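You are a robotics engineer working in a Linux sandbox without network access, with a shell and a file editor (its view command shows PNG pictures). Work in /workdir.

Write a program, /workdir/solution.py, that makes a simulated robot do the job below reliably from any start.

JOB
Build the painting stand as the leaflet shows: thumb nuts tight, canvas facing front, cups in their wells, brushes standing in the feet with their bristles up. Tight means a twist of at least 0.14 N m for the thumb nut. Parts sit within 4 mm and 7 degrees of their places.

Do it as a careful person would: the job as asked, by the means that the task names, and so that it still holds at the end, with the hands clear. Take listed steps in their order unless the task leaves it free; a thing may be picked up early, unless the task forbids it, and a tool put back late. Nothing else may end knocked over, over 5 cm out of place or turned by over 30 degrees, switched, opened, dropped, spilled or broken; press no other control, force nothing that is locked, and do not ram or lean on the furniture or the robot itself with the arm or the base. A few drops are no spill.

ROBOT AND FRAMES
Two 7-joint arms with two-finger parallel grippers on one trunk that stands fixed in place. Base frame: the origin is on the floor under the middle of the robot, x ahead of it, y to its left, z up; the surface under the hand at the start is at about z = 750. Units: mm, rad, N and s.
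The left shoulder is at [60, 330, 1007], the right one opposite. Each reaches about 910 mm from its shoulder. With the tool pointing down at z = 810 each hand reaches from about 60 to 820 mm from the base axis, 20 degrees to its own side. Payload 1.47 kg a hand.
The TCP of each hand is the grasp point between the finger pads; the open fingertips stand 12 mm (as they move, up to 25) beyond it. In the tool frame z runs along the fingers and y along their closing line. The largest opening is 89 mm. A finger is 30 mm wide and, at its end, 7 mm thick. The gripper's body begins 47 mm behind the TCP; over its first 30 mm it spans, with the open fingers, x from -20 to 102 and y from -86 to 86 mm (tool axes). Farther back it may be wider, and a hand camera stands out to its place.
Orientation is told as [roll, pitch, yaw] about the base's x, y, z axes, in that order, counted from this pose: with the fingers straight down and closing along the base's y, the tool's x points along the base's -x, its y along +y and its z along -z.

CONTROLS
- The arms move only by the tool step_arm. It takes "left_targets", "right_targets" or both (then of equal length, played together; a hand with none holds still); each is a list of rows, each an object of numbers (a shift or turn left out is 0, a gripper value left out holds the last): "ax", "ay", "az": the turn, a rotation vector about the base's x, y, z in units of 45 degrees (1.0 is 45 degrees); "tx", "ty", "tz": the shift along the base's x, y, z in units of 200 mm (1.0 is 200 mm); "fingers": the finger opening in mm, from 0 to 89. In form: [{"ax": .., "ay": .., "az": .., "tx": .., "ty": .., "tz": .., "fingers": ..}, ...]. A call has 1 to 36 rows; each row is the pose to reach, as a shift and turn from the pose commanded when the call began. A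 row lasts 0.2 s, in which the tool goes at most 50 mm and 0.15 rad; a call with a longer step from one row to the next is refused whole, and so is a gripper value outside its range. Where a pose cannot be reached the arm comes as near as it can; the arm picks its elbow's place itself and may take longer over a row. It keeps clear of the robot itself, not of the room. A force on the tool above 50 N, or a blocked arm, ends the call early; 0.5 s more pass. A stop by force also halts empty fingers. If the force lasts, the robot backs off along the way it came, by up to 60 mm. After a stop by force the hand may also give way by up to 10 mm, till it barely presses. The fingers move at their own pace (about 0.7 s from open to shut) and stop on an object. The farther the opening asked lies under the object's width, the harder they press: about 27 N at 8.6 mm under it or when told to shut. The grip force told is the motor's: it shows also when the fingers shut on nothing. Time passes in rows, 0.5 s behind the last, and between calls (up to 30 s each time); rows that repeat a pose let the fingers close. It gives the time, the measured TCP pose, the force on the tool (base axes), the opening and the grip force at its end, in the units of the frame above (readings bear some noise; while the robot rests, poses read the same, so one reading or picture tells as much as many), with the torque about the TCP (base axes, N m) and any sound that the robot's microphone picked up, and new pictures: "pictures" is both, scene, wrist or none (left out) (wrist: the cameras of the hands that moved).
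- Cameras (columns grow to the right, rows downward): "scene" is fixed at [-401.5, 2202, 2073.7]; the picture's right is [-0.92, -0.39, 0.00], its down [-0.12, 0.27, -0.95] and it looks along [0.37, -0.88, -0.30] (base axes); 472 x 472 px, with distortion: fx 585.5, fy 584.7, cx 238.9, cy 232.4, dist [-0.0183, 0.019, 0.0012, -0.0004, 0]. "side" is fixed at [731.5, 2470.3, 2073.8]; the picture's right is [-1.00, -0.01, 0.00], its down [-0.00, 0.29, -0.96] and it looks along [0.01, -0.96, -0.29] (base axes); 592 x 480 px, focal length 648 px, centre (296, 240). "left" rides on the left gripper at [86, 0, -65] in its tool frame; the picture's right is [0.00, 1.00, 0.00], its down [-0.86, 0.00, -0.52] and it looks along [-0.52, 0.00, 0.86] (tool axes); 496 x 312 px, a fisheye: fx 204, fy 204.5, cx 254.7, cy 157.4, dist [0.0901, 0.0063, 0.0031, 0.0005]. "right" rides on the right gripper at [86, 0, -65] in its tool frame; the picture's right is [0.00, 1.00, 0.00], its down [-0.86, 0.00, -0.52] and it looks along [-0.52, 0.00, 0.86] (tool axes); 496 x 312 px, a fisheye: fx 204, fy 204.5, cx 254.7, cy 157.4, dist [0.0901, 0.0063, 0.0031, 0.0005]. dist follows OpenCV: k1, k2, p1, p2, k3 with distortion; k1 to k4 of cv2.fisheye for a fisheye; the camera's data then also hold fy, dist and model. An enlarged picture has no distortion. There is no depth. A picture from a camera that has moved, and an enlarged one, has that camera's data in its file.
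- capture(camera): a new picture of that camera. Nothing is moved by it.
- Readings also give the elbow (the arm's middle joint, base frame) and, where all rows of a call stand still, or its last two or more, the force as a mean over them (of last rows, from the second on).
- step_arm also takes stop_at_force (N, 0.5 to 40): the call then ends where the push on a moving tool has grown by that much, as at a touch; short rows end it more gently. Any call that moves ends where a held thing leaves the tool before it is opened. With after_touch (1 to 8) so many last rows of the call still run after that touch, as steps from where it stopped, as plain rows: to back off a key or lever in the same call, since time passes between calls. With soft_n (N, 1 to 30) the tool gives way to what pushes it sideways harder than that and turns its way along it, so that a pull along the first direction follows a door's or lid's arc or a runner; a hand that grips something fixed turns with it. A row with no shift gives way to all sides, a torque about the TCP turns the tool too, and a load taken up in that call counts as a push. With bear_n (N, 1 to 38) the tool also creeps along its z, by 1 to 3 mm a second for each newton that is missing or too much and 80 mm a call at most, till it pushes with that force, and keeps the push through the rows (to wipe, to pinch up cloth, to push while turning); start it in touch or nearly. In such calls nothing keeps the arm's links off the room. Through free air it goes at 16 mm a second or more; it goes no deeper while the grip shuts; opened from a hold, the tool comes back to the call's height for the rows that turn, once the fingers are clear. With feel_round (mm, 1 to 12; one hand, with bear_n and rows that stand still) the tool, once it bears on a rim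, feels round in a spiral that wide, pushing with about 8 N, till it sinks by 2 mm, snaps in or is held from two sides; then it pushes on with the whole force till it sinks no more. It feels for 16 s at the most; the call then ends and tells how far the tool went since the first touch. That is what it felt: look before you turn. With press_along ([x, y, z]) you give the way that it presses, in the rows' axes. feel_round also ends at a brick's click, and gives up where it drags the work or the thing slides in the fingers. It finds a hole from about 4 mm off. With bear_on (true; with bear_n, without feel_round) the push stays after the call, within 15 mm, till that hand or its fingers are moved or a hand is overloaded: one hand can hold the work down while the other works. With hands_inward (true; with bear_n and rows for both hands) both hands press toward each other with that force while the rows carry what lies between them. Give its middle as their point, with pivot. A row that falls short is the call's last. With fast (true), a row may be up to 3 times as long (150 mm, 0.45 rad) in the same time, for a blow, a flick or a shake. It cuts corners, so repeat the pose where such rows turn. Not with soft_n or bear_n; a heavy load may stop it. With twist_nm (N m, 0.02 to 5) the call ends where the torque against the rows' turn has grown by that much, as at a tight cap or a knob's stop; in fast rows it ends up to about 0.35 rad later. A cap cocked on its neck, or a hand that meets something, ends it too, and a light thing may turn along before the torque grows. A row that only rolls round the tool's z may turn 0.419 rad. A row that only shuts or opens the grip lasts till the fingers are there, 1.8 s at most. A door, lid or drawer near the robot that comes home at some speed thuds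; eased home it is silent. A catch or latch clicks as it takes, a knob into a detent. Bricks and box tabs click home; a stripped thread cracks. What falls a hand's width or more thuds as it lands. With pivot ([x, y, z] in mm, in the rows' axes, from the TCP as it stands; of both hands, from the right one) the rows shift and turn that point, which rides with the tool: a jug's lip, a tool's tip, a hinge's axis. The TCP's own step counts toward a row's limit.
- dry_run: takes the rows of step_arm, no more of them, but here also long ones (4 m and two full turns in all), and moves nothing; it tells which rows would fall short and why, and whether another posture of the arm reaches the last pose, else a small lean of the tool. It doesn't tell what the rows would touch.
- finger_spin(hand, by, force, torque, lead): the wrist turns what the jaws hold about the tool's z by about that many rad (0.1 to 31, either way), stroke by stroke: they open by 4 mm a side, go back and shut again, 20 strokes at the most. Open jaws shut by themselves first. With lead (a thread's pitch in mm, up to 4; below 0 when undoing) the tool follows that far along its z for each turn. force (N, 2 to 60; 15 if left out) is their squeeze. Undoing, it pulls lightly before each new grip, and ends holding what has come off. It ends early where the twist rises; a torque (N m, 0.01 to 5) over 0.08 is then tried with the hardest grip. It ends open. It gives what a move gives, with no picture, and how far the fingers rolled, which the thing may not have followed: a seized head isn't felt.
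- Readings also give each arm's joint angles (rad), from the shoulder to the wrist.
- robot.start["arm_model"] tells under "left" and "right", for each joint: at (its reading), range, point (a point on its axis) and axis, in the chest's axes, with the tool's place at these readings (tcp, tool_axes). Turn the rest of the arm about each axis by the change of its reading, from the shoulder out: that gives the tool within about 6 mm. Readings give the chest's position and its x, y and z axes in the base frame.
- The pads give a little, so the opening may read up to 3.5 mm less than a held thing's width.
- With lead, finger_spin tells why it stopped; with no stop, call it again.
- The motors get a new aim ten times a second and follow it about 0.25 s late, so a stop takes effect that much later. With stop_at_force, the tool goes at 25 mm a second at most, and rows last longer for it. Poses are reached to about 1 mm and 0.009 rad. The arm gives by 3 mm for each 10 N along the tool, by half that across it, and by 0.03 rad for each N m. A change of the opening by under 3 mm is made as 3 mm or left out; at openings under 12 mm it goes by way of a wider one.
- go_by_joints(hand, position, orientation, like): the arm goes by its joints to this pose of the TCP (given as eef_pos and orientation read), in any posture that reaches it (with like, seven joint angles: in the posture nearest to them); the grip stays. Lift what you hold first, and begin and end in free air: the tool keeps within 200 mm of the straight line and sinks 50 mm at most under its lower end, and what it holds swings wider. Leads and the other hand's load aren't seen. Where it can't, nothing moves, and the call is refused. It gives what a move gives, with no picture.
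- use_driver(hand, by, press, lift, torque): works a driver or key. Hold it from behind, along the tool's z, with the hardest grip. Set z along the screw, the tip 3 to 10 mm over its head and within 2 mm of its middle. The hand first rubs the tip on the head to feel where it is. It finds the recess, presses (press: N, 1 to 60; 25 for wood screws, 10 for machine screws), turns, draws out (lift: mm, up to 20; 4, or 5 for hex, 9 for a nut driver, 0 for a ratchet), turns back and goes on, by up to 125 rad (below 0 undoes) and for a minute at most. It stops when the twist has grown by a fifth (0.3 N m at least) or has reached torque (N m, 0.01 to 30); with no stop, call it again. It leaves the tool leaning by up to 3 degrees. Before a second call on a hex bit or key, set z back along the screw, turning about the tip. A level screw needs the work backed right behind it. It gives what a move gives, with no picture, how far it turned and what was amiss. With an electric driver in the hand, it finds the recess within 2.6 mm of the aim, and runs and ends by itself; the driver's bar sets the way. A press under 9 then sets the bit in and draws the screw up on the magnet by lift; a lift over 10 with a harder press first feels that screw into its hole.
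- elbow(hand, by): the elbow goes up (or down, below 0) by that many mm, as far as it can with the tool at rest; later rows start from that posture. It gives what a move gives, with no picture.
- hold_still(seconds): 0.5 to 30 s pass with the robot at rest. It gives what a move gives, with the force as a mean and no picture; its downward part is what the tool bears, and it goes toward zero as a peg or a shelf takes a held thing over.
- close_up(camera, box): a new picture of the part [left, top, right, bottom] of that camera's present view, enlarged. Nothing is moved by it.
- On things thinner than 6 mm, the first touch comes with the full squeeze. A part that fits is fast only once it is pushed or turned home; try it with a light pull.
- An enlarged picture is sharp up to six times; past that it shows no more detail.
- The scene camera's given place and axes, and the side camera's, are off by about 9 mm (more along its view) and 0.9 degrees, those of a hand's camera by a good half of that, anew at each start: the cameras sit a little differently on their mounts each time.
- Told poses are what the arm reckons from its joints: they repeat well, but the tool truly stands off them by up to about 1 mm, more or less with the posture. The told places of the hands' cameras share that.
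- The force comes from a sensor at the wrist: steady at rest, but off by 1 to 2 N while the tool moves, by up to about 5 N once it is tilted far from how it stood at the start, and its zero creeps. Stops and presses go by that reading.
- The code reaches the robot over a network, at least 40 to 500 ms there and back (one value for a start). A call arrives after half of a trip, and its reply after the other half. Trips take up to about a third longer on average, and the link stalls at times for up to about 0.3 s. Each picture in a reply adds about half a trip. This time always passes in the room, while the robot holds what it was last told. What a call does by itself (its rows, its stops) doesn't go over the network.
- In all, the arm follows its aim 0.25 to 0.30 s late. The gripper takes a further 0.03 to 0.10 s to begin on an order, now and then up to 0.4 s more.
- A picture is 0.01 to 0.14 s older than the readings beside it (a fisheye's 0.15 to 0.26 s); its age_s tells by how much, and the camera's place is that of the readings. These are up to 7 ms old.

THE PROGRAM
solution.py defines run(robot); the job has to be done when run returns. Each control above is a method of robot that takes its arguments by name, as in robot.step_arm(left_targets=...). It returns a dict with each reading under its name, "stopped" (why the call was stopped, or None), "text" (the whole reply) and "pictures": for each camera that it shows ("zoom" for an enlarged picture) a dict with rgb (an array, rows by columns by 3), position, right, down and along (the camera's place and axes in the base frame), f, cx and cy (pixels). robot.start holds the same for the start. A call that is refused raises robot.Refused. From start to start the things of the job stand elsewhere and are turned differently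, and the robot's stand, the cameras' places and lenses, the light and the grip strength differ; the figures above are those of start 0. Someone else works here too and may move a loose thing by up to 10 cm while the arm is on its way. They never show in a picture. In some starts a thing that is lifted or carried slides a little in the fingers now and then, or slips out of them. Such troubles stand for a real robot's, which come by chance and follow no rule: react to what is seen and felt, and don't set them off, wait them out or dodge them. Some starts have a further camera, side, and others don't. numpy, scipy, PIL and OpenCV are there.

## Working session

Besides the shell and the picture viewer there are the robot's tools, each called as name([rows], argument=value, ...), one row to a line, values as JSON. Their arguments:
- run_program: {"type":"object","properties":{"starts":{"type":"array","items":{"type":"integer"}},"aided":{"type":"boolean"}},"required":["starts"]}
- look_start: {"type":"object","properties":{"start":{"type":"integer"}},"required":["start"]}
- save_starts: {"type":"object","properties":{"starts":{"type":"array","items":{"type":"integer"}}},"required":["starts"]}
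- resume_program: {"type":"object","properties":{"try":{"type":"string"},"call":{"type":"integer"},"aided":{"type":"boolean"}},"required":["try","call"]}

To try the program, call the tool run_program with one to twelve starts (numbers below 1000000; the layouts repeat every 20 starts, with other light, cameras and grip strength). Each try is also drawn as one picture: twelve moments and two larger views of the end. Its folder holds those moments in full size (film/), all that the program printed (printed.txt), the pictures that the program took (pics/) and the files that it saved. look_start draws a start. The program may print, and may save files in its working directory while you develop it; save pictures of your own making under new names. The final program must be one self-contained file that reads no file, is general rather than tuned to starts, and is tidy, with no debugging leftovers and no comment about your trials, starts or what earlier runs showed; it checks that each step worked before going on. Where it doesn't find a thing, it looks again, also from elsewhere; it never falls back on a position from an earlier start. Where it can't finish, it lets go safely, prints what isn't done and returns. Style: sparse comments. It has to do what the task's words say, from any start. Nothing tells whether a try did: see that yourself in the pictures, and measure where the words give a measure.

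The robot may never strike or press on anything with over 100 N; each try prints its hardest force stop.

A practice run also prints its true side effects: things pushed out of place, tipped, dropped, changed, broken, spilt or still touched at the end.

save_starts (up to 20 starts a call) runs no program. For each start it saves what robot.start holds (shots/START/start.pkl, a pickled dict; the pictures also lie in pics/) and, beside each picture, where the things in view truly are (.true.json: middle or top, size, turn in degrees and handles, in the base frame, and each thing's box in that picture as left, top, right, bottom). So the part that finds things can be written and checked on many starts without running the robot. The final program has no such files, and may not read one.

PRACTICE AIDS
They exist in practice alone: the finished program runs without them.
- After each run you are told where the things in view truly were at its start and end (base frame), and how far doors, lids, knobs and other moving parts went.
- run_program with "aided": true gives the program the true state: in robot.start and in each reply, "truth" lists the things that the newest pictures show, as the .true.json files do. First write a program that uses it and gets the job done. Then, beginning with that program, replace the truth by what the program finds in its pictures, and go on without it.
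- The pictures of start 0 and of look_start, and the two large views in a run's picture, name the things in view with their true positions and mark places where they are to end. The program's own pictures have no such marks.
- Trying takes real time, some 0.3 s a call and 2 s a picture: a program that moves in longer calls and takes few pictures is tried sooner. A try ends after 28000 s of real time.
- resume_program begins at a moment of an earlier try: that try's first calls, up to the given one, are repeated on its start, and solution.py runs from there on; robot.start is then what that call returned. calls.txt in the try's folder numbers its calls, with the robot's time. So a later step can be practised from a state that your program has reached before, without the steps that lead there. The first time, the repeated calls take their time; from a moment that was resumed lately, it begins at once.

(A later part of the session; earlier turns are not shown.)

```bash
cd /workdir && cat src/70_act.py src/75_shift.py
```

```text
# ---------------------------------------------------------------- handling

SWAY = 1.5, 0.005
LEAN, GIVE = 3.0, 0.18


class Lost(Trouble):
    """A part is not where it was thought to be."""

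    def __init__(self, part, how):
        super().__init__(f'the {part.kind.name} {how}')
        self.part = part


def check_grip(plan):
    arm = plan.arm
    if arm.width < plan.shut + 2:
        arm.load = None
        raise Lost(plan.part, 'is not between the fingers')


def take(plan):
    """Looks at the part once more from just before it, grips it and lifts it."""
    arm, part, rig = plan.arm, plan.part, plan.arm.rig
    if plan.giver:
        take(plan.giver)
        travel(arm.other, plan.giver.put)
        check_grip(plan.giver)
        part.inspected = measure(arm.other, part.place[None], False, 5)
        plan.start = part.T
    else:
        park(arm.other)
    travel(arm, plan.pick)
    open_up(arm)
    other_hand = hand_boxes(arm.other.width).at(arm.other.T)
    touch = apply(plan.start @ plan.grasp, tip_of(plan.width) * Z)
    views = arm.close_ups(np.r_[part.boxes.corners(), around(touch, 30)], around(touch, 22))
    sigma = (3, 3, 0.2, 0.001, 0.001, 0.03) if part.flat else (3, 3, 2, 0.03, 0.03, 0.03)
    body = Body(part.kind, plan.start, sigma, shaded=True)
    body.traces = fit([body], views, rig.blind(part) + other_hand + part.kind.props_at(plan.start), 5)
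    dev.draw('take', body.traces, views)
    dev.keep('take', (plan, views))
    dev.log('take', part.kind.name, twist_between(plan.start, body.T) * dev.K, body.score)
    if body.score < (0.35 if part.inspected else 0.6):
        part.sure = False
        raise Lost(part, 'is not where it was') if part.inspected or body.score < 0.3 else Trouble(f'the {part.kind.name} lies askew')
    part.T = plan.start = body.T
    at = part.T @ plan.grasp
    if hand_boxes(plan.width, GAPE).at(at).gap(Room(arm, [part]).things + other_hand) < -0.7:
        raise Trouble(f'there is no room to grip the {part.kind.name} there')
    arm.rows([pose(plan.pick_way) @ at] * 2, fingers=plan.width + GAPE)
    arm.move(pose(0.4 * plan.pick_way) @ at, 12)
    arm.move(at, stop_at_force=7)
    dev.log('down', 'stopped' if 'stopped in' in dev.text else None, twist_between(at, arm.T) * dev.K, arm.force)
    part.sure = part.inspected = False
    if norm(arm.T[:3, 3] - at[:3, 3]) > 2.5:
        arm.move(pose(plan.pick_way) @ at)
        raise Trouble(f'the fingers met something on their way to the {part.kind.name}')
    arm.grip(plan.shut)
    dev.log('gripped', arm.width, arm.force, arm.torque)
    if not plan.shut + 2 < arm.width < plan.width + 2.5:
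        arm.grip(max(arm.width, plan.width) + GAPE)
        arm.move(pose(plan.pick_way) @ at)
        raise Trouble(f'the fingers did not close on the {part.kind.name} as they should')
    arm.load, arm.hold = part, inv(arm.T) @ part.T
    arm.hold[1, 3] = inv(plan.grasp)[1, 3]
    part.flat = False
    if plan.giver:
        let_go(plan.giver)
        park(arm.other)
    else:
        arm.move(raised(arm.aim, part.lift), 15)
    dev.log('lifted', arm.width, arm.force, arm.torque)
    check_grip(plan)


def watch(arm, hosts, spots, postures):
    """Brings the other hand's camera to where it shows the spots best; tells whether it could."""
    rig, other = arm.rig, arm.other
    spot = spots.mean(0)
    eyes = spot + sphere_of_eyes((15, 30, 48), np.array([160, 230]) + 0.3 * norm(spots - spot).max())
    room = Room(other, postures=postures)
    eyes = eyes[room.boxes.distance(eyes).min(1) > 35]
    hand = hand_boxes(arm.width).at(arm.T)
    cost = norm(eyes - spot) / 150 + 0.001 * norm(eyes - other.chain.point[0])
    for group in ([arm.load], hosts):
        seen = sum(in_sight(p, spots, 30, eyes, rig.blind(p) + hand) for p in group)
        cost -= 1.5 * np.log((seen + 1) / (seen.max() + 1))
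    own = unit(spot - apply(arm.T, CAMERA[:3, 3]))
    ways = unit(spot - eyes)
    cost += 2 * (ways @ own) ** 2 + 1.5 * (unit(ways[:, :2]) @ own[:2]) ** 2
    return visit(other, vantages(other, spot, eyes, cost, room, spots))


def both_views(arm, groups, watched):
    views = arm.close_ups(*groups)
    if arm.station:
        arm.station.firm = True
    if watched:
        views += arm.other.close_ups(*groups)
        if arm.other.station:
            arm.other.station.firm = False
            arm.other.station.blind = blind_boxes(arm.other.width).at(arm.other.T) + hand_boxes(arm.width).at(arm.T)
    return views


def fit_with(rig, spots, shape, T, sigma, axes, views, blind, reach, firmly):
    """Fits a part together with the built parts near the spots, each of which is tied to those that it sits on.
    If firmly, the part stays at T till the rest has settled. Gives its body, and theirs by part."""
    parts = [p for p in rig.parts if p.built and p.boxes.distance(spots).min() < 70]
    for part in parts:
        parts += [host for host in part.hosts if host not in parts]
    stand = {p: Body(p.kind, p.T, p.kind.play, shaded=True) for p in parts}
    for part, body in stand.items():
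        body.ties = [(stand[host], inv(host.home) @ part.home) for host in part.hosts] or [(None, part.home)]
    blind = rig.blind(*blind, *parts)
    if firmly:
        fit([Body(shape, T, 0.004 * np.array(sigma), axes, True), *stand.values()], views, blind, reach, SWAY)
    body = Body(shape, T, sigma, axes, True)
    body.traces = fit([body, *stand.values()], views, blind, 1.3 if firmly else reach, SWAY)
    body.worth += 0.02 * firmly * body.count
    return body, stand


def shift_stand(rig, stand):
    """Takes these built parts to be where they were seen, and the others to sit as they should."""
    for part in sorted((p for p in rig.parts if p.built), key=lambda p: bool(p.hosts)):
        move = rig.beam.T @ inv(rig.beam.home) if part.hosts else np.eye(4)
        part.T = stand[part].T if part in stand else move @ part.home


def measure(arm, spots, watched, reach):
    """Finds how the held part sits in the fingers and where the stand is near the spots; tells whether it saw the part."""
    rig, part = arm.rig, arm.load
    groups = [around(spot, 22) for spot in spots] + [np.r_[part.boxes.corners(), around(spots.mean(0), 60)]]
    views = both_views(arm, groups, watched)
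    dev.keep('measure', (arm, spots, views, reach))
    shape = part.kind.scaled((arm.width / 16, 1, 1)) if part.kind.name == 'canvas' else part.kind
    play = (1, 0.2, 1, 0.002, 0.02, 0.002), arm.T[:3, :3]
    fits = [fit_with(rig, spots, shape, part.T, *play, views, [part], reach, True)]
    if fits[0][0].score < 0.88:
        fits.append(fit_with(rig, spots, shape, part.T, *play, views, [part], max(reach, 4), False))
    plain = max((held for held, _ in fits), key=lambda b: b.worth)
    if plain.score < 0.72:
        pads = arm.T @ pose((tip_of(arm.width) - 10) * Z)
        slides = ([pose((x, 0, z)) for x in (0, -7, 7) for z in (0, -7, 7)] + [spin(t * X) for t in (-0.1, 0.1)]
                  + [spin(t * Y) for t in (-0.4, -0.2, -0.08, 0.08, 0.2, 0.4)])
        poses = [pads @ slide @ inv(pads) @ part.T for slide in slides] + [raised(part.T, -far) for far in (14, 20)]
        rivals = [Body(shape, T, *play, True) for T in poses]
        for rival in rivals:
            fit([rival], views, rig.blind(part), 6)
        best = max(rivals, key=lambda b: (b.count > 0.6 * plain.count, b.worth))
        rival, stand = fit_with(rig, spots, shape, best.T, *play, views, [part], 3, False)
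        rival.worth -= 0.04 * rival.count + 8
        if rival.count > 0.6 * plain.count and rival.score > 0.5:
            fits.append((rival, stand))
    held, stand = max(fits, key=lambda f: f[0].worth)
    dev.draw('measure', held.traces, views, len(groups))
    dev.log('measure', [round(float(f[0].score), 2) for f in fits], *[f'{p.kind.name} {(twist_between(p.T, b.T) * dev.K).round(1)} {b.score:.2f}' for p, b in [(part, held), *stand.items()]], (views[-1].station.sway * dev.K).round(1) if watched else '')
    shift_stand(rig, stand)
    if held.score > 0.4:
        part.T, arm.hold = held.T, inv(arm.T) @ held.T
    return held.score > 0.4


def sink(arm, depth, marks, force):
    """Lowers the tool by the depth or till it meets something, slowly near the marks where it may."""
    steps = [0.0]
    while steps[-1] < depth:
        free = min((mark - 3.5 - steps[-1] for mark in marks if mark + 3.5 > steps[-1]), default=0)
        steps.append(min(steps[-1] + np.clip(free, 0.8, 10), depth))
    arm.rest()
    return arm.rows([raised(arm.aim, -step) for step in steps[1:]], stop_at_force=force)


def feel(arm, radius, twist, zero):
    """Leans lightly on the held part and leads it round a slow spiral, twisting it a little, till it sinks.
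    zero is the force that is read in free air."""
    start, centre, top, t, path = arm.aim, arm.load.place.copy(), arm.T[2, 3], 0.0, []
    while (r := 0.5 + 0.14 * t) < radius:
        move = pose(centre + (r * np.cos(t), r * np.sin(t), 0), turn(twist * np.sin(0.8 * len(path)) * Z))
        path.append(move @ pose(-centre) @ start)
        t += 0.42 / r
    for piece in [path[k:k + 4] for k in range(0, len(path), 4)] + [between(path[-1], start, 0.5)]:
        arm.rows([raised(T, arm.aim[2, 3] - T[2, 3]) for T in piece], bear_n=max(LEAN + zero[2], 1), press_along=[0, 0, -1])
        dev.log('   feel', arm.T[:3, 3] - start[:3, 3], arm.force - zero)
        if arm.T[2, 3] < top - 2.5:
            break
    arm.rest()
    arm.move(pose(GIVE * (arm.force - zero)) @ arm.aim)


def let_go(plan):
    arm = plan.arm
    if arm.width < plan.width + GAPE - 3:
        arm.grip(plan.width + GAPE)
    arm.load = None
    arm.move(pose(plan.put_way) @ arm.aim, 12)
    open_up(arm)


def free_spots(rig, part, T):
    """Poses like T at which the part would rest on a clear piece of the board, the handiest first."""
    others = Boxes.join([rig.props] + [p.boxes for p in rig.parts if p is not part])
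    flat = laid_flat(part.kind, T, rig.middle[2])
    poses = np.array([pose(np.r_[rig.middle[:2] + (x, y) - flat[:2, 3], 0]) @ flat
                      for x in range(-100, 101, 20) for y in range(-380, 381, 20)])
    corners = placed(part.kind.solid, poses).corners().reshape(len(poses), -1, 3)[..., :2] - rig.middle[:2]
    gaps = gaps_at(part.kind.solid, poses, others, 60).min(1)
    cost = norm(poses[:, :2, 3] - (450, 0)) / 6 - gaps
    cost[(gaps < 14) | (np.abs(corners) > (118, 405)).any((1, 2))] = np.inf
    while np.isfinite(cost).any():
        best = poses[cost.argmin()]
        cost[norm(poses[:, :2, 3] - best[:2, 3]) < 50] = np.inf
        yield best


def set_down(plan):
    """Puts the held part on the board at the plan's goal."""
    arm, part, rig = plan.arm, plan.part, plan.arm.rig
    travel(arm, plan.put)
    check_grip(plan)
    measure(arm, part.place[None], False, 5)
    arm.move(raised(plan.goal, 6) @ inv(arm.hold))
    sink(arm, 9, [6], 3)
    let_go(plan)
    views = arm.close_ups(np.r_[part.boxes.corners(), around(part.place, 30)])
    body = settled(part.kind, laid_flat(part.kind, part.T, rig.middle[2]), views, rig.blind(part), 5, None, FLAT)
    dev.draw('set_down', body.traces, views)
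    dev.log('set down', twist_between(plan.goal, body.T) * dev.K, body.score)
    part.T, part.flat, part.sure = body.T, True, body.score > 0.6


def put_aside(plan):
    """Takes the held part away from the stand and lays it on the board."""
    arm, part, rig = plan.arm, plan.part, plan.arm.rig
    check_grip(plan)
    if plan.stroke and norm(part.place[:2] - plan.goal[:2, 3]) < 30:
        arm.move(raised(arm.aim, max(plan.goal[2, 3] + plan.stroke + HOVER - part.place[2], 0)), 8)
    park(arm.other)
    room, like = Room(arm, [part], []), plan.goal if plan.giver else plan.start
    for drop, yaw in itertools.product((0, 6, 14), (0, 90, -90, 180)):
        for goal in itertools.islice(free_spots(rig, part, spin(yaw * DEG * Z) @ like), 8):
            aside = Plan(arm, part, plan.start, inv(arm.hold), plan.width, raised(goal, drop), 0.0)
            if aside.can_put(room, arm.q):
                return set_down(aside)
    raise Trouble(f'there is no place to put the {part.kind.name} down')


def unload(plan):
    """Lowers the held part right where it is till it touches, and lets go."""
    arm = plan.arm
    sink(arm, 400, [500], 4)
    plan.put_way, plan.part.sure = 45 * unit(Z - arm.T[:3, 2]), False
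    let_go(plan)


# ---------------------------------------------------------------- parts that lie awkwardly

FIST = hand_boxes(0)
CLASP, DRAG = 11.0, 4.0


@contextlib.contextmanager
def imagined(part, T):
    real, part.T = part.T, T
    try:
        yield
    finally:
        part.T = real


def resting_poses(rig, part):
    """Poses in which the part can rest on the free board, the upright ones first."""
    kind, ups = part.kind, []
    size = kind.high - kind.low
    for up in (Z, X, -X, Y, -Y, -Z):
        steady = size[up == 0].min() > 0.1 * abs(size @ up)
        if steady and not any(S[:3, :3] @ up @ other > 0.99 for S in kind.turns for other in ups):
            ups.append(up)
            way = kind.way(up_to(up))
            spots = [free_spots(rig, part, spin((yaw * DEG - np.arctan2(way[1], way[0])) * Z) @ up_to(up))
                     for yaw in ((0,) if kind.round and up[2] else (90, 0, 270, 180, 45, 135))]
            yield from itertools.islice((T for T in itertools.chain(*itertools.zip_longest(*spots)) if T is not None),
                                        6 if len(spots) == 1 else 12)


def detour(rig, part, goal, stroke):
    """A plan to set the part down where and how it can be taken anew for its seat; or None."""
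    for stop in resting_poses(rig, part):
        with imagined(part, stop):
            onward = best_plan(rig, part, goal, stroke)
        if onward and (plan := best_plan(rig, part, stop)):
            return plan
    return None


def free_grasps(part, T, lifts, things, fancy):
    """A varied choice of the grasps for which there is room with the part at T, the best first: poses, widths, costs."""
    grasps, widths, middles, base = grasps_of(part.kind)
    turns = np.array(part.kind.turns[::max(len(part.kind.turns) // 4, 1)])
    held = turns[:, None] @ grasps
    costs = (base + leaning(T @ turns, grasps) + fancy(held, middles @ turns[:, :3, :3].transpose(0, 2, 1))).ravel()
    held, widths = held.reshape(-1, 4, 4), np.tile(widths, len(turns))
    for lift in lifts:
        k = np.nonzero(costs < 20)[0]
        costs[k] += hand_costs(raised(T @ held[k], lift), widths[k], things) / len(lifts)
    k = np.argsort(costs)[:(costs < 20).sum()]
    depths = (held[k, :3, 3] * held[k, :3, 2]).sum(1)
    keys = np.c_[held[k, :3, :3].reshape(-1, 9) / 0.5, held[k, :3, 3] / 25, depths / 2.5].round()
    k = k[np.sort(np.unique(keys, axis=0, return_index=True)[1])[:300]]
    return held[k], widths[k], costs[k]


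def can_meet(giver, plan, rooms):
    """Finds a pose in the air at which the part can change hands; tells whether there is one."""
    rig, both = plan.arm.rig, (giver, plan)
    apart = apply(giver.grasp, -120 * Z) - apply(plan.grasp, -120 * Z)
    across = spin(-giver.arm.side * 90 * DEG * X) @ up_to(unit(apart))
    places = np.array([pose((x, 0, rig.middle[2] + z), turn(t * DEG * Y)) @ across
                       for x, z in ((rig.middle[0] - 40, 380), (420, 340)) for t in range(0, 360, 45)])
    costs = sum(reachable(p.arm, places @ p.grasp, rooms[p.arm], p.arm.q)[1].min(1) for p in both)
    for T in places[np.argsort(costs)[:min(np.isfinite(costs).sum(), 4)]]:
        giver.goal = plan.start = T
        giver.put_way, plan.pick_way = (-45 * (T @ p.grasp)[:3, 2] for p in both)
        giver.put = posture_for(rooms[giver.arm], [T @ giver.grasp, pose(giver.put_way) @ T @ giver.grasp], giver.pick)
        plan.pick = posture_for(rooms[plan.arm], [pose(plan.pick_way) @ T @ plan.grasp, T @ plan.grasp], plan.put)
        if giver.put is not None and plan.pick is not None:
            body = Boxes.join([plan.part.kind.solid] + [hand_boxes(OPEN).at(p.grasp) for p in both]).at(T)
            if body.gap(rooms[plan.arm].things) > 20 and Room(plan.arm, [plan.part], [giver.put]).links(plan.pick[None])[0] > 12:
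                return True
    return False


def handover(rig, part, goal, stroke):
    """A plan in which one hand picks the part up and passes it to the other for its seat; or None."""
    rooms = {arm: Room(arm, [part], []) for arm in rig.arms}
    things = rooms[rig.arms[0]].things
    picks, widths, costs = free_grasps(part, part.T, (0, LIFT), things, lambda *_: 0)
    puts = free_grasps(part, goal, np.linspace(0, stroke, int(stroke / 45) + 2), things, part.kind.fancy)
    pairs = []
    for grasp, width, cost in zip(*puts) if len(picks) else ():
        taker = Boxes.join(hand_boxes(width, GAPE).at(grasp @ pose(-back * Z)) for back in (0, 15, 30, 45))
        total = cost + costs + hand_costs(picks, widths, taker.grown(0.8))
        pairs += [(total[k], picks[k], widths[k], grasp, width) for k in np.argsort(total)[:3] if np.isfinite(total[k])]
    for (cost, *pair), arm in itertools.product(sorted(pairs, key=lambda p: p[0])[:40], nearest_first(rig, part.place)):
        giver = Plan(arm, part, part.T, *pair[:2], None, 0.0)
        plan = Plan(arm.other, part, None, *pair[2:], goal, stroke)
        if giver.can_pick(rooms[arm]) and plan.can_put(rooms[plan.arm], plan.arm.q) and can_meet(giver, plan, rooms):
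            plan.giver, plan.cost = giver, cost
            return plan
    return None


def clasps(part, axis, rolled):
    """Pairs of tool poses, in the part's frame, with shut fingers at its two ends along the axis, the left one first.
    They lean one way as it lies and the other way once it is rolled."""
    for share, deep, cameras in itertools.product((0.5, 0.35, 0.65), (3, -1), ((1, 1), (1, -1), (-1, 1))):
        along = unit(cross(axis, cross(axis, (1 - share) * part.T[2, :3] + share * rolled[2, :3])))
        yield [pose(out * (part.kind.high + 15.5) + (deep - tip_of(0)) * along,
                    np.c_[camera * out, cross(along, camera * out), along]) for out, camera in zip((axis, -axis), cameras)]


def clasp_plan(rig, part):
    """How both hands can clasp a canvas that lies flat, too wide for one hand, and roll it up on edge:
    its path, its axis, and for each arm the grasp and the first posture. Or None."""
    kind, start = part.kind, part.T
    if kind.name != 'canvas' or abs(start[2, 0]) < 0.9:
        return None
    rooms = [Room(arm, [part], []) for arm in rig.arms]
    things = rooms[0].things
    ways = [(axis, laid_flat(kind, start @ spin(roll * DEG * axis), rig.middle[2]))
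            for axis in (Y, -Y, Z, -Z) for roll in (90, -90) if start[1, :3] @ axis > 0.4]
    for axis, rolled in sorted(ways, key=lambda way: -way[1][2, 2]):
        square = spin(np.arctan2(*(rolled[:2, :3] @ axis)) * Z) @ rolled
        goals = sorted((T for like in (square, rolled) for T in itertools.islice(free_spots(rig, part, like), 12)),
                       key=lambda T: norm(T[:3, 3] - start[:3, 3]))
        for grasps in clasps(part, axis, rolled):
            hands = Boxes.join(FIST.grown((6, 0, 0)).at(grasp) for grasp in grasps)
            if hands.at(start).gap(things) < 1 or any(
                    posture_for(room, [raised(start @ grasp, LIFT), start @ grasp], room.arm.q) is None
                    for room, grasp in zip(rooms, grasps)):
                continue
            paths = (through([start, raised(start, lift), raised(goal, lift), raised(goal, 0.5)])
                     for goal in goals if hands.at(goal).gap(things) > 3 for lift in (70, 130))
            clear = (path for path in paths if len(path) < 31
                     and gaps_at(hands + kind.solid, np.array(path[1:-1]), things, 5).min() > 4)
            for path in itertools.islice(clear, 4):
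                routes = [[T @ grasp for T in (raised(start, LIFT), start, *path, raised(path[-1], 2 * LIFT))] for grasp in grasps]
                first = [posture_for(room, poses, room.arm.q) for room, poses in zip(rooms, routes)]
                if all(q is not None for q in first):
                    a, b = (arm.chain.follow(poses, q[None])[0][0] for arm, poses, q in zip(rig.arms, routes, first))
                    if all(Room(rig.arms[0], [part], [q]).links(p[None])[0] > 8 for p, q in zip(a[::3], b[::3])):
                        return path, axis, grasps, first
    return None


def roll_over(rig, part):
    """Rolls the part up between both hands; tells whether there was a way to."""
    plan = clasp_plan(rig, part)
    if plan is None:
        return False
    path, axis, grasps, first = plan
    dev.log('roll', part.kind.name, part.place, path[-1][:3, 3], axis, grasps[0][:3, 2], [g[:3, 0] for g in grasps])
    for arm in rig.arms:
        park(arm)
    for arm, q in zip(rig.arms, first):
        arm.grip(0)
        travel(arm, q)
    part.sure = part.flat = False
    for arm, grasp in zip(rig.arms, grasps):
        beside = part.T @ pose(5 * arm.side * axis) @ grasp
        arm.move(raised(beside, 20))
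        arm.move(beside, stop_at_force=6)
    right = rig.arms[1]
    rows = [row_for(part.T, T) for T in [part.T] * 6 + path]
    right.call('step_arm', left_targets=rows, right_targets=rows, pivot=(part.place - right.T[:3, 3]).tolist(),
               bear_n=CLASP, hands_inward=True)
    dev.log('rolled', *[twist_between(path[-1] @ g, a.T) * dev.K for a, g in zip(rig.arms, grasps)], *[a.force for a in rig.arms])
    part.T = right.T @ inv(grasps[1])
    right.call('step_arm', **{f'{arm.name}_targets': [row_for(part.T, part.T @ pose(far * arm.side * axis)) for far in (2, 4, 7, 10)]
                              for arm in rig.arms})
    for arm in rig.arms:
        arm.aim = arm.T.copy()
        arm.move(raised(arm.aim, 2 * LIFT))
        open_up(arm)
    return True


def roomier(rig, part, things):
    """Level shifts that would slide the part to where it can be gripped, or else has more room; the best first."""
    shifts = np.array([far * np.array([np.cos(t), np.sin(t), 0]) for far in (25, 50, 90, 140) for t in np.arange(0, 360, 15) * DEG])
    corners = part.boxes.corners()
    floor = corners[:, 2].min()
    flat = part.kind.solid.at(laid_flat(part.kind, part.T, floor + 2))
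    column = Boxes.join(flat.at(pose(z * Z)) for z in (0, 30, 60, 100))
    sides = things[(things.corners().reshape(-1, 8, 3)[..., 2].max(1) > floor + 4)]
    start = flat.gap(sides)
    costs = []
    for shift in np.r_[shifts, [np.zeros(3)]]:
        ends = corners + shift
        blocked = gaps_at(flat, np.array(between(np.eye(4), pose(shift), 8)), sides).min() < min(start, 2) - 0.5
        split = len({rig.ground(corner) for corner in ends}) > 1
        room = np.minimum(column.at(pose(shift)).gaps(sides, 60).reshape(4, -1).min(1), (25, 40, 60, 60)).mean()
        costs.append(np.inf if blocked or ends[:, 0].min() < min(corners[:, 0].min(), FRONT)
                     else 15 * split - room + norm(shift) / 25 + norm(ends.mean(0)[:2] - (450, 0)) / 15)
    order = [k for k in np.argsort(costs[:-1])[:14] if np.isfinite(costs[k])]
    for k in order:
        with imagined(part, laid_flat(part.kind, pose(shifts[k]) @ part.T, max(map(rig.ground, corners + shifts[k])))):
            freed = best_plan(rig, part, part.T) or clasp_plan(rig, part)
        if freed:
            yield shifts[k]
    yield from (shifts[k] for k in order if costs[k] < costs[-1] - 3)


def fist_turns(way):
    """Turns of the shut hand, upright ones first, each with the lowest spot of its fingertips."""
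    for tilt, bearing, yaw in itertools.product((0, 20, 40), range(0, 360, 45), (90, 270, 0, 180)):
        if tilt or not bearing:
            R = turn(tilt * DEG * turn(bearing * DEG * Z) @ way) @ turn(yaw * DEG * Z) @ np.c_[way, cross(-Z, way), -Z]
            ends = FIST[[0, 1]].corners() @ R.T
            yield R, ends[ends[:, 2] < ends[:, 2].min() + 0.5].mean(0)


def on_top(rig, part, shift):
    """Tool poses that put the shut fingertips on top of the part."""
    way = part.kind.way(part.T) * np.ptp(part.boxes.corners() @ part.kind.way(part.T))
    for offset in (0, 0.25, -0.25, 0.42, -0.42) if norm(way) > 60 else (0,):
        spots = part.place + offset * way + np.arange(80, -40, -0.5)[:, None] * Z
        for spot in spots[part.boxes.distance(spots).min(1) < 1.5][:1]:
            yield from (pose(spot - tip, R) for R, tip in fist_turns(unit(way)))


def behind(rig, part, shift):
    """Tool poses that put the shut fingertips on the ground just behind the part."""
    spots = part.place - np.arange(170, 0, -3)[:, None] * unit(shift)
    spots[:, 2] = [max(map(rig.ground, around(spot, 12))) + 1.5 for spot in spots]
    for R, tip in fist_turns(unit(shift)):
        poses = np.array([pose(spot - tip, R) for spot in spots])
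        near = gaps_at(FIST, poses, part.boxes, 4).min(1) < 3
        if near.any() and not near[0]:
            yield poses[near.argmax() - 1]


def slide(rig, part):
    """Slides the part with shut fingers to where it has more room; tells whether there was a way to.
    Pushing it from behind and drawing it along from on top take turns."""
    rooms = [Room(arm, [part], []) for arm in nearest_first(rig, part.place)]
    things, least = rooms[0].things, np.where(np.arange(len(FIST)) < 4, 1.5, 5)
    rig.slides += 1
    for shift in roomier(rig, part, things):
        for touches in (behind, on_top) if rig.slides % 2 else (on_top, behind):
            free = np.array(list(touches(rig, part, shift))).reshape(-1, 4, 4)
            stroke = shift + 5 * unit(shift) * (touches is behind)
            for step in [LIFT * Z, stroke + LIFT * Z, *np.linspace(0 * Z, stroke, 6)]:
                free = free[(gaps_at(FIST, pose(step) @ free, things, 6) > least).all(1)]
            for at, room in itertools.product(free[:16], rooms):
                arm = room.arm
                q = posture_for(room, [raised(at, LIFT), at, pose(stroke) @ at, pose(stroke + LIFT * Z) @ at], arm.q)
                if q is not None:
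                    dev.log('drag', part.kind.name, arm.name, part.place, shift, at[:3, 2], touches.__name__)
                    rub(arm, q, stroke)
                    part.T = pose(shift) @ part.T
                    part.sure = part.flat = False
                    return True
    return False


def rub(arm, q, stroke):
    """Comes down from that posture with shut fingers till they touch, and leads them lightly along the stroke."""
    park(arm.other)
    arm.grip(0)
    travel(arm, q)
    arm.rest()
    zero = arm.force
    sink(arm, LIFT + 8, [LIFT - 10, LIFT - 4, LIFT + 3], 2.5)
    dev.log('touched', arm.T[:3, 3], arm.force - zero)
    arm.rows([arm.aim] * 2 + between(arm.aim, pose(stroke) @ arm.aim, 4), bear_n=max(DRAG + zero[2], 1), press_along=[0, 0, -1])
    dev.log('dragged', arm.T[:3, 3], arm.force - zero)
    arm.move(pose(LIFT * Z - 2 * unit(stroke)) @ arm.aim, 15)
    open_up(arm)
```

```bash
cd /workdir && cat src/80_job.py; cat dev.py; cat build.py
```

```text
# ---------------------------------------------------------------- the job

class Seat:
    """A place in the stand. Its part comes down into it from the first of the levels and can catch at each of them;
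    it first meets its hosts at the spots. The fingers leave it to slide the last of the way, the drop, by itself."""

    def __init__(self, rig, title, place, hosts, levels, spots, drop=0.0):
        self.rig, self.title, self.kind = rig, title, KIT[title.split()[-1]]
        self.place, self.hosts, self.levels, self.stroke = np.array(place, float), hosts, levels, levels[0]
        self.spots, self.drop, self.part = np.array(spots, float), drop, None
        self.screwed = self.kind.name == 'nut'
        self.slack = 0 if self.screwed else np.clip(levels[-1] - 4, 0, 12)

    @property
    def nominal(self):
        return self.rig.beam.home @ pose(self.place)

    @property
    def parts(self):
        return [host.part for host in self.hosts]

    def frame(self, lift=0.0):
        """The part's pose that far over the seat, as the hosts really stand."""
        entry = raised(self.nominal, self.stroke)
        spots = apply(entry, self.spots)
        moves = [host.part.T @ inv(host.nominal) for host in self.hosts]
        real = np.array([apply(move, spot) for move, spot in zip(itertools.cycle(moves), spots)])
        yaw = turn_of(moves[0])[2]
        if len(moves) > 1:
            yaw = cross(unit(spots[0] - spots[1]), unit(real[0] - real[1]))[2]
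        entry = nudged(entry, np.r_[0, 0, 0, 0, 0, 0 if self.kind.round else yaw])
        return pose((real - apply(entry, self.spots)).mean(0) + (lift - self.stroke) * Z) @ entry

    def height(self, part):
        return part.place[2] - self.frame()[2, 3]

    def is_under(self, part, within=8):
        return norm(part.place[:2] - self.frame()[:2, 3]) < within and self.height(part) > -5

    def take_in(self, part):
        self.part, part.built, part.home, part.hosts = part, True, self.nominal, self.parts
        shift_stand(self.rig, {})


def leaflet(rig):
    """The seats in the leaflet's order."""
    sides = {'left': 1, 'right': -1}
    base = Seat(rig, 'beam', (0, 0, 0), [], [0], [])
    base.part = rig.beam

    def pair(name, x, y, z, hosts, *more):
        return [Seat(rig, f'{side} {name}', (x, s * y, z), [host], *more) for (side, s), host in zip(sides.items(), hosts)]

    def on_posts(name, x, z, levels, bottom):
        return Seat(rig, name, (x, 0, z), posts, levels, [(-x, s * POST_Y, bottom) for s in sides.values()])

    feet = pair('foot', 0, FOOT_Y, 13, [base] * 2, [32, 19.7, 12], [(-24, 0, -13), (24, 0, -13)])
    posts = pair('post', 0, POST_Y, 117, [base] * 2, [26], [(0, 0, -111)])
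    blocks = pair('block', 0, POST_Y, 47, posts, [196, 174], [(0, 0, -15)])
    ledge = on_posts('ledge', -5.5, 69, [166, 144], -7)
    canvas = Seat(rig, 'canvas', (-17, 0, 118), [ledge], [8], [(0, 66, -50), (0, -66, -50)])
    clamp = on_posts('clamp', -12.5, 170, [65, 43, 5], -7)
    rail = on_posts('rail', 0, 212, [22], -6)
    mast = Seat(rig, 'mast', (0, 0, 126), [rail], [212, 171, 70, 26], [(0, 0, -120)])
    washers = pair('washer', 0, POST_Y, 220, posts, [10], [(0, 0, -2)], 3.0)
    nuts = pair('nut', 0, POST_Y, 229.5, posts, [6], [(0, 0, -7.5)])
    cups = pair('cup', -6, WELL_Y, 82, [ledge] * 2, [8], [(0, 0, -14)])
    brushes = pair('brush', BRUSH_X, FOOT_Y, 70, feet, [21], [(0, 0, -65)])
    return [*feet, *posts, *blocks, ledge, canvas, clamp, rail, mast, *washers, *nuts, *cups, *brushes]


OVER, PUSH, TWIST, ATTEMPTS = 3.0, 2.8, 0.22, 8


def line_up(plan, seat, lift, watched, reach):
    """Brings the held part to that height over its seat, as exactly as the arm allows."""
    arm, part = plan.arm, plan.part
    for allowed in (0.5, 0.5, 1.5, 1.5, 2.5):
        measure(arm, apply(raised(part.T, -2), seat.spots), watched, reach)
        wanted, reach = seat.frame(lift), 1.5
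        miss, askew_by = apply(wanted, seat.spots) - apply(part.T, seat.spots), twist_between(part.T, wanted)[3:]
        dev.log('off', miss.ravel(), askew_by * 1e3)
        tilt = norm(askew_by[:2 if part.kind.round else 3]) / 0.012
        off = max(norm(miss[:, :2]).max(), 0.5 * tilt)
        if off > 0.5:
            release_height(plan, seat)
            if tilt < 1 and norm(np.ptp(miss[:, :2], axis=0)) < 0.6:
                wanted = pose(miss.mean(0)) @ part.T
            arm.shift(wanted @ inv(arm.hold), **({'stop_at_force': 5} if off > 3 else {}))
            check_grip(plan)
        if off < allowed:
            return
    raise Trouble(f'the {part.kind.name} can not be lined up with its place')


def release_height(plan, seat):
    """How near to its seat the hand can bring the part, the way that it holds it."""
    arm = plan.arm
    hand, things = hand_boxes(plan.width, GAPE).at(inv(arm.hold)), Room(arm).things
    for lift in np.arange(seat.drop, seat.slack + 0.1):
        if hand.at(seat.frame(lift)).gap(things) > (-0.5 if lift + 1 > seat.slack else 0.5):
            return lift
    raise Trouble(f'the {seat.kind.name} has slid too far in the fingers')


def bring_over(plan, seat):
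    """Carries the part to just over its seat, with the other hand watching; tells whether that hand does."""
    arm = plan.arm
    travel(arm, plan.put)
    check_grip(plan)
    measure(arm, apply(seat.frame(seat.stroke + HOVER / 2), seat.spots), False, 5)
    seated = seat.frame(release_height(plan, seat)) @ inv(arm.hold)
    arm.move(seat.frame(seat.stroke + HOVER / 2) @ inv(arm.hold), 15, stop_at_force=6)
    check_grip(plan)
    arm.move(seat.frame(seat.stroke + 5) @ inv(arm.hold), 2, stop_at_force=4)
    path = arm.chain.follow(through([arm.T, seated, pose(plan.put_way) @ seated]), arm.q[None])[0][0]
    watched = watch(arm, seat.parts, apply(seat.frame(seat.stroke), seat.spots), [arm.q, *path])
    dev.log('watched', watched, arm.other.T[:3, 3], arm.other.T[:3, 2])
    check_grip(plan)
    line_up(plan, seat, seat.stroke + 5, watched, 3)
    return watched


def push_home(plan, seat, watched):
    """Lowers the part into its seat; where it catches, it is felt in, or looked at and set right.
    Tells whether it went as far as the hand can take it."""
    arm, part = plan.arm, plan.part
    arm.rest()
    best, fruitless, zero = np.inf, 0, arm.force
    while fruitless < 7:
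        height, home = seat.height(part), seat.stroke - 1 if seat.screwed else release_height(plan, seat)
        depth = height - home + (OVER if seat.screwed or not home else 0)
        stopped = sink(arm, depth, [height - level for level in seat.levels + [home]], PUSH + 0.3 * fruitless)
        check_grip(plan)
        left = seat.height(part) - home
        dev.log('descent', bool(stopped), 'left', left, 'home', float(home), arm.force - zero, arm.torque)
        best, fruitless = min(best, left), 0 if left < best - 3 else fruitless + 1
        if left < 1.5 or fruitless > 0 and left + home < min(seat.slack, 5):
            return left < 1.5
        if fruitless % 2 == 0:
            feel(arm, 1.5 + 0.25 * fruitless, 0.2 / max(norm(seat.spots[0, :2]), 24), zero)
            dev.log('wiggled', seat.height(part) - home, arm.force - zero)
        else:
            arm.move(raised(arm.aim, 2.5))
            line_up(plan, seat, seat.height(part), watched, 3)
    raise Trouble(f'the {seat.title} does not go in')


def tighten(plan, seat):
    """Screws the held nut down; tells whether it got tight."""
    arm = plan.arm
    park(arm.other)
    while seat.height(plan.part) > -4:
        reply = arm.call('finger_spin', hand=arm.name, by=25.0, torque=TWIST, lead=1.0)
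        arm.aim = arm.T.copy()
        dev.log('spun', reply['stopped'], seat.height(plan.part), arm.width, reply['text'][-700:], list(reply))
        if reply['stopped']:
            return 'torque asked' in reply['stopped']
    return False


def sits_in(seat, part, views):
    """Whether the views show the part in its seat. If they show it near by, it is taken to be there."""
    rig = seat.rig
    spots, look = apply(seat.frame(), seat.spots), ((2, 2, 3, 0.02, 0.02, 0.02), None, views, [part])
    dev.keep('after', (seat, part, views))
    fits = [fit_with(rig, spots, part.kind, seat.frame(), *look, 3, True)]
    if fits[0][0].score < 0.85:
        fits += [fit_with(rig, spots, part.kind, T, *look, 6, False) for T in (seat.frame(), part.T)]
    body, stand = max(fits, key=lambda f: f[0].worth)
    dev.draw('after', body.traces, views)
    if body.score > 0.45:
        shift_stand(rig, stand)
        part.T = body.T
    off = twist_between(seat.frame(), body.T)
    dev.log('after', seat.title, off * dev.K, [round(float(f[0].score), 2) for f in fits], [round(float(b.score), 2) for b in stand.values()], apply(inv(rig.beam.T), part.place))
    return body.score > 0.45 and norm(off[:2]) < 3.6 and -OVER < off[2] < 2.5 and norm(off[3:5 if part.kind.round else 6]) < 5 * DEG


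def build_in(plan, seat):
    arm, part, watched = plan.arm, plan.part, False
    take(plan)
    if part.lift:
        watched = bring_over(plan, seat)
        home = push_home(plan, seat, watched)
    if seat.screwed:
        home, watched = tighten(plan, seat), False
    let_go(plan)
    if seat.screwed and not home:
        raise Trouble(f'the {seat.title} does not get tight')
    groups = np.r_[part.boxes.corners(), around(part.place, 35)], around(apply(part.T, seat.spots).mean(0), 45)
    if not (home and sits_in(seat, part, both_views(arm, groups, watched))
            or sits_in(seat, part, close_looks(seat.rig, part))):
        raise Trouble(f'the {seat.title} does not sit in its place')
    seat.take_in(part)


def find_again(seat, part):
    """Looks for a part that is not where it was: in its seat if it was last over that, else all around."""
    rig, last = seat.rig, part.T
    if seat.is_under(part, 30):
        for lift in [0] + [level for level in seat.levels if 8 < level < seat.height(part) + 3][:1]:
            part.T = seat.frame(lift)
            if inspect(rig, part):
                return
    rig.parts.remove(part)
    near = np.clip(last[:3, 3], rig.middle - (110, 420, 0), rig.middle + (150, 420, 0))
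    dev.log('search', part.kind.name, near)
    search(rig, [part.kind], [[near + 110 * Y, near - 110 * Y], *whole_table(rig)])


def loose_parts(seat):
    """The loose parts that would suit the seat, once it is sure how each of them lies."""
    rig, kind = seat.rig, seat.kind
    for _ in range(4):
        parts = [p for p in rig.parts if p.kind is kind and not p.built]
        if not parts and search(rig, [kind], whole_table(rig)):
            break
        for part in parts:
            if not part.sure and not inspect(rig, part):
                find_again(seat, part)
        parts = [p for p in rig.parts if p.kind is kind and not p.built]
        if parts and all(p.sure for p in parts):
            return [p for p in parts if seat.is_under(p)] or parts
    raise Trouble(f'no loose {kind.name} is to be found')


def choose(seat, parts):
    """The best plan for one of the parts: to the seat, or else to a spot where it can be taken anew.
    None if a part had to be rolled over or slid clear first."""
    rig, goal, stroke = seat.rig, seat.frame(seat.drop), seat.stroke - seat.drop
    for part in parts:
        part.lift = LIFT
        if seat.is_under(part):
            threaded = seat.screwed and seat.height(part) < seat.stroke - 1 and part.T[2, 2] > 0.99
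            part.lift = 0 if threaded else max(LIFT, seat.stroke - seat.height(part) + HOVER)
    plans = [plan for part in parts if (plan := best_plan(rig, part, goal, stroke, seat.spots))]
    if plans:
        return min(plans, key=lambda plan: plan.cost)
    liftable = [part for part in parts if best_plan(rig, part, part.T)]
    for way, part in itertools.product((detour, handover), liftable):
        if plan := way(rig, part, goal, stroke):
            return plan
    for part in liftable:
        for stop in itertools.islice(free_spots(rig, part, part.T), 4):
            if norm(stop[:3, 3] - part.place) > 40 and (plan := best_plan(rig, part, stop)):
                return plan
    if any(way(rig, part) for way, part in itertools.product((roll_over, slide), parts)):
        return None
    parts[0].sure = False
    raise Trouble(f'the {seat.kind.name} can not be gripped where it lies')


def fill(seat):
    """Builds a part into the seat, and sets right what goes wrong on the way."""
    trouble = 'it lies too awkwardly'
    for _ in range(ATTEMPTS):
        plan = None
        try:
            parts = loose_parts(seat)
            if seat.is_under(parts[0]) and not seat.screwed and sits_in(seat, parts[0], close_looks(seat.rig, parts[0])):
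                return seat.take_in(parts[0])
            plan = choose(seat, parts)
            dev.plan(plan)
            if plan and plan.stroke:
                return build_in(plan, seat)
            if plan:
                take(plan)
                set_down(plan)
        except Trouble as error:
            trouble = error
            print(f'{seat.title}: {trouble}')
            dev.log('TROUBLE', seat.title, trouble)
            recover(seat, plan, trouble)
    raise Trouble(f'the {seat.title} could not be built in: {trouble}')


def recover(seat, plan, trouble):
    """Gets the hands empty and clear, and finds a part that has got lost."""
    lost = isinstance(trouble, Lost)
    if plan and not lost:
        plan.part.failed.append((plan.arm, plan.start @ plan.grasp))
    for holder in filter(None, (plan, plan and plan.giver)):
        try:
            if holder.arm.load:
                put_aside(holder)
                lost = False
        except Lost:
            lost = True
        except Trouble:
            unload(holder)
    for arm in seat.rig.arms:
        open_up(arm)
        if isinstance(trouble, NoWay):
            with contextlib.suppress(NoWay):
                park(arm)
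    if lost:
        find_again(seat, plan.part)


def run(robot):
    dev.robot = robot = dev.wrap(robot)
    rig, seats = Rig(robot), []
    try:
        first = find_beam(rig)
        seats = leaflet(rig)
        calibrate(first)
        calibrate(first.other)
        find_leaflet(rig)
        search(rig, STOCK, whole_table(rig))
        rig.furnish()
        for seat in seats:
            dev.log('=====', seat.title)
            fill(seat)
            dev.keep(seat.title.replace(' ', '_'), (rig, seats))
    except Trouble as trouble:
        print(f'Stopped: {trouble}.')
        dev.log('STOPPED', trouble)
    for arm in rig.arms:
        try:
            park(arm)
        except Trouble as trouble:
            print(f'Not parked: {trouble}.')
    undone = [seat.title for seat in seats if seat.part is None]
    print('The stand is built.' if seats and not undone else f'Not done: {", ".join(undone) or "all of it"}.')
import pickle, time, os
from PIL import Image
np.set_printoptions(precision=2, suppress=True, linewidth=200)
class Dev:
    verbose = 0
    K = (1, 1, 1, 1e3, 1e3, 1e3)
    def __init__(s):
        s.calls = 0; s.clock = 0; s.n = 0; s.t0 = time.time(); s.file = 'log.txt'; s.text = ''
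    def log(s, *a, level=0):
        if level > s.verbose: return
        t = ' '.join(('%.2f' % x if isinstance(x, float) else str(x)) for x in a)
        t = '[%d %.0fs c%.0f] %s' % (s.calls, s.clock, time.process_time(), t)
        if s.file is None: print(t)
        else: open(s.file, 'a').write(t + '\n')
    def plan(s, plan):
        if plan: s.log('plan', plan.part.kind.name, plan.arm.name, 'HAND' if plan.giver else 'direct' if plan.stroke else 'DETOUR', 'cost', float(plan.cost), 'tip', apply(plan.grasp, tip_of(plan.width) * Z).round(), 'w', float(plan.width), 'pick z', (plan.start @ plan.grasp)[:3, 2], 'put z', (plan.goal @ plan.grasp)[:3, 2], 'x', (plan.goal @ plan.grasp)[:3, 0], 'up', plan.start[2, :3], plan.goal[2, :3])
    def wrap(s, robot):
        class R:
            start, Refused = robot.start, robot.Refused
            def __getattr__(r, name):
                def f(**k):
                    s.calls += 1
                    try: reply = getattr(robot, name)(**k)
                    except robot.Refused as e:
                        s.log('REFUSED', name, e, {a: np.round(b, 2).tolist() for a, b in k.items() if a in ('position', 'orientation', 'like')}); raise
                    s.clock = reply.get('clock', s.clock); s.text = reply.get('text', '')
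                    opts = {a: b for a, b in k.items() if not a.endswith('targets') and a not in ('like',)}
                    if s.file: open('texts.txt', 'a').write('#%d %s %s\n%s\n' % (s.calls, name, opts, s.text if name not in ('capture', 'close_up') else ''))
                    return reply
                return f
        return R()
    def draw(s, name, traces, views, cols=4):
        ims = []
        for v in views:
            im = np.ascontiguousarray(v.rgb).copy()
            for t in traces:
                if t.view is v:
                    m = t.misses()[0]; ok = ((np.abs(m) < np.maximum(1.3, .25 * t.scale)[:, None]) * t.merit).max(1) > 0.15
                    for (x, y), o in zip(v.project(apply(t.body.T, t.P)), ok):
                        cv2.circle(im, (int(x * 16), int(y * 16)), 16, (0, 255, 0) if o else (255, 0, 255), -1, cv2.LINE_AA, 4)
            ims.append(im[::-1, ::-1])
        if not ims: return
        cols = min(cols, len(ims)); h = max(i.shape[0] for i in ims)
        M = np.zeros((-(-len(ims) // cols) * h, cols * 496, 3), np.uint8)
        for k, i in enumerate(ims): M[k // cols * h:k // cols * h + i.shape[0], k % cols * 496:k % cols * 496 + i.shape[1]] = i
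        Image.fromarray(M).save('d%04d_%s.jpg' % (s.calls, name), quality=88)
    def keep(s, name, thing):
        class P(pickle.Pickler):
            def persistent_id(p, o):
                if isinstance(o, Kind): return ('kind', o.name)
                if isinstance(o, np.ndarray) and o.dtype == np.uint8 and o.ndim == 3: return ('jpg', cv2.imencode('.jpg', o[..., ::-1], [1, 97, cv2.IMWRITE_JPEG_SAMPLING_FACTOR, cv2.IMWRITE_JPEG_SAMPLING_FACTOR_444])[1].tobytes())
                if isinstance(o, Trace): return ('none', '')
                if type(o).__name__ == 'R': return ('robot', '')
                if isinstance(o, type) and globals().get(o.__name__) is o: return ('class', o.__name__)
        if s.file: P(open('k%04d_%s.pkl' % (s.calls, name), 'wb')).dump(thing)
    def load(s, path, robot=None):
        class U(pickle.Unpickler):
            def persistent_load(u, p): return None if p[0] == 'none' else np.ascontiguousarray(cv2.imdecode(np.frombuffer(p[1], np.uint8), 1)[..., ::-1]) if p[0] == 'jpg' else KIT[p[1]] if p[0] == 'kind' else globals()[p[1]] if p[0] == 'class' else robot
        return U(open(path, 'rb')).load()
dev = Dev()
Rig.sheet = None; Rig.slides = 0; Plan.giver = None

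ATTEMPTS = 4
_fill = fill
def fill(seat):
    if None in seat.parts: return dev.log('STOPPED', 'skipped')
    try: _fill(seat)
    except Trouble as t: dev.log('STOPPED', t)
"""python3 build.py [final | extra.py]"""
import sys,glob,re
arg=sys.argv[1] if len(sys.argv)>1 else ''
s=''.join(open(f).read() for f in sorted(glob.glob('/workdir/src/*.py')))
if arg=='final':
    s=''.join(l for l in s.splitlines(True) if not re.match(r'\s*dev\.',l))
else:
    s+='\n\n'+open('/workdir/dev.py').read()+('\n\n'+open(arg).read() if arg else '')
open(sys.argv[2] if len(sys.argv)>2 else '/workdir/solution.py','w').write(s)
```

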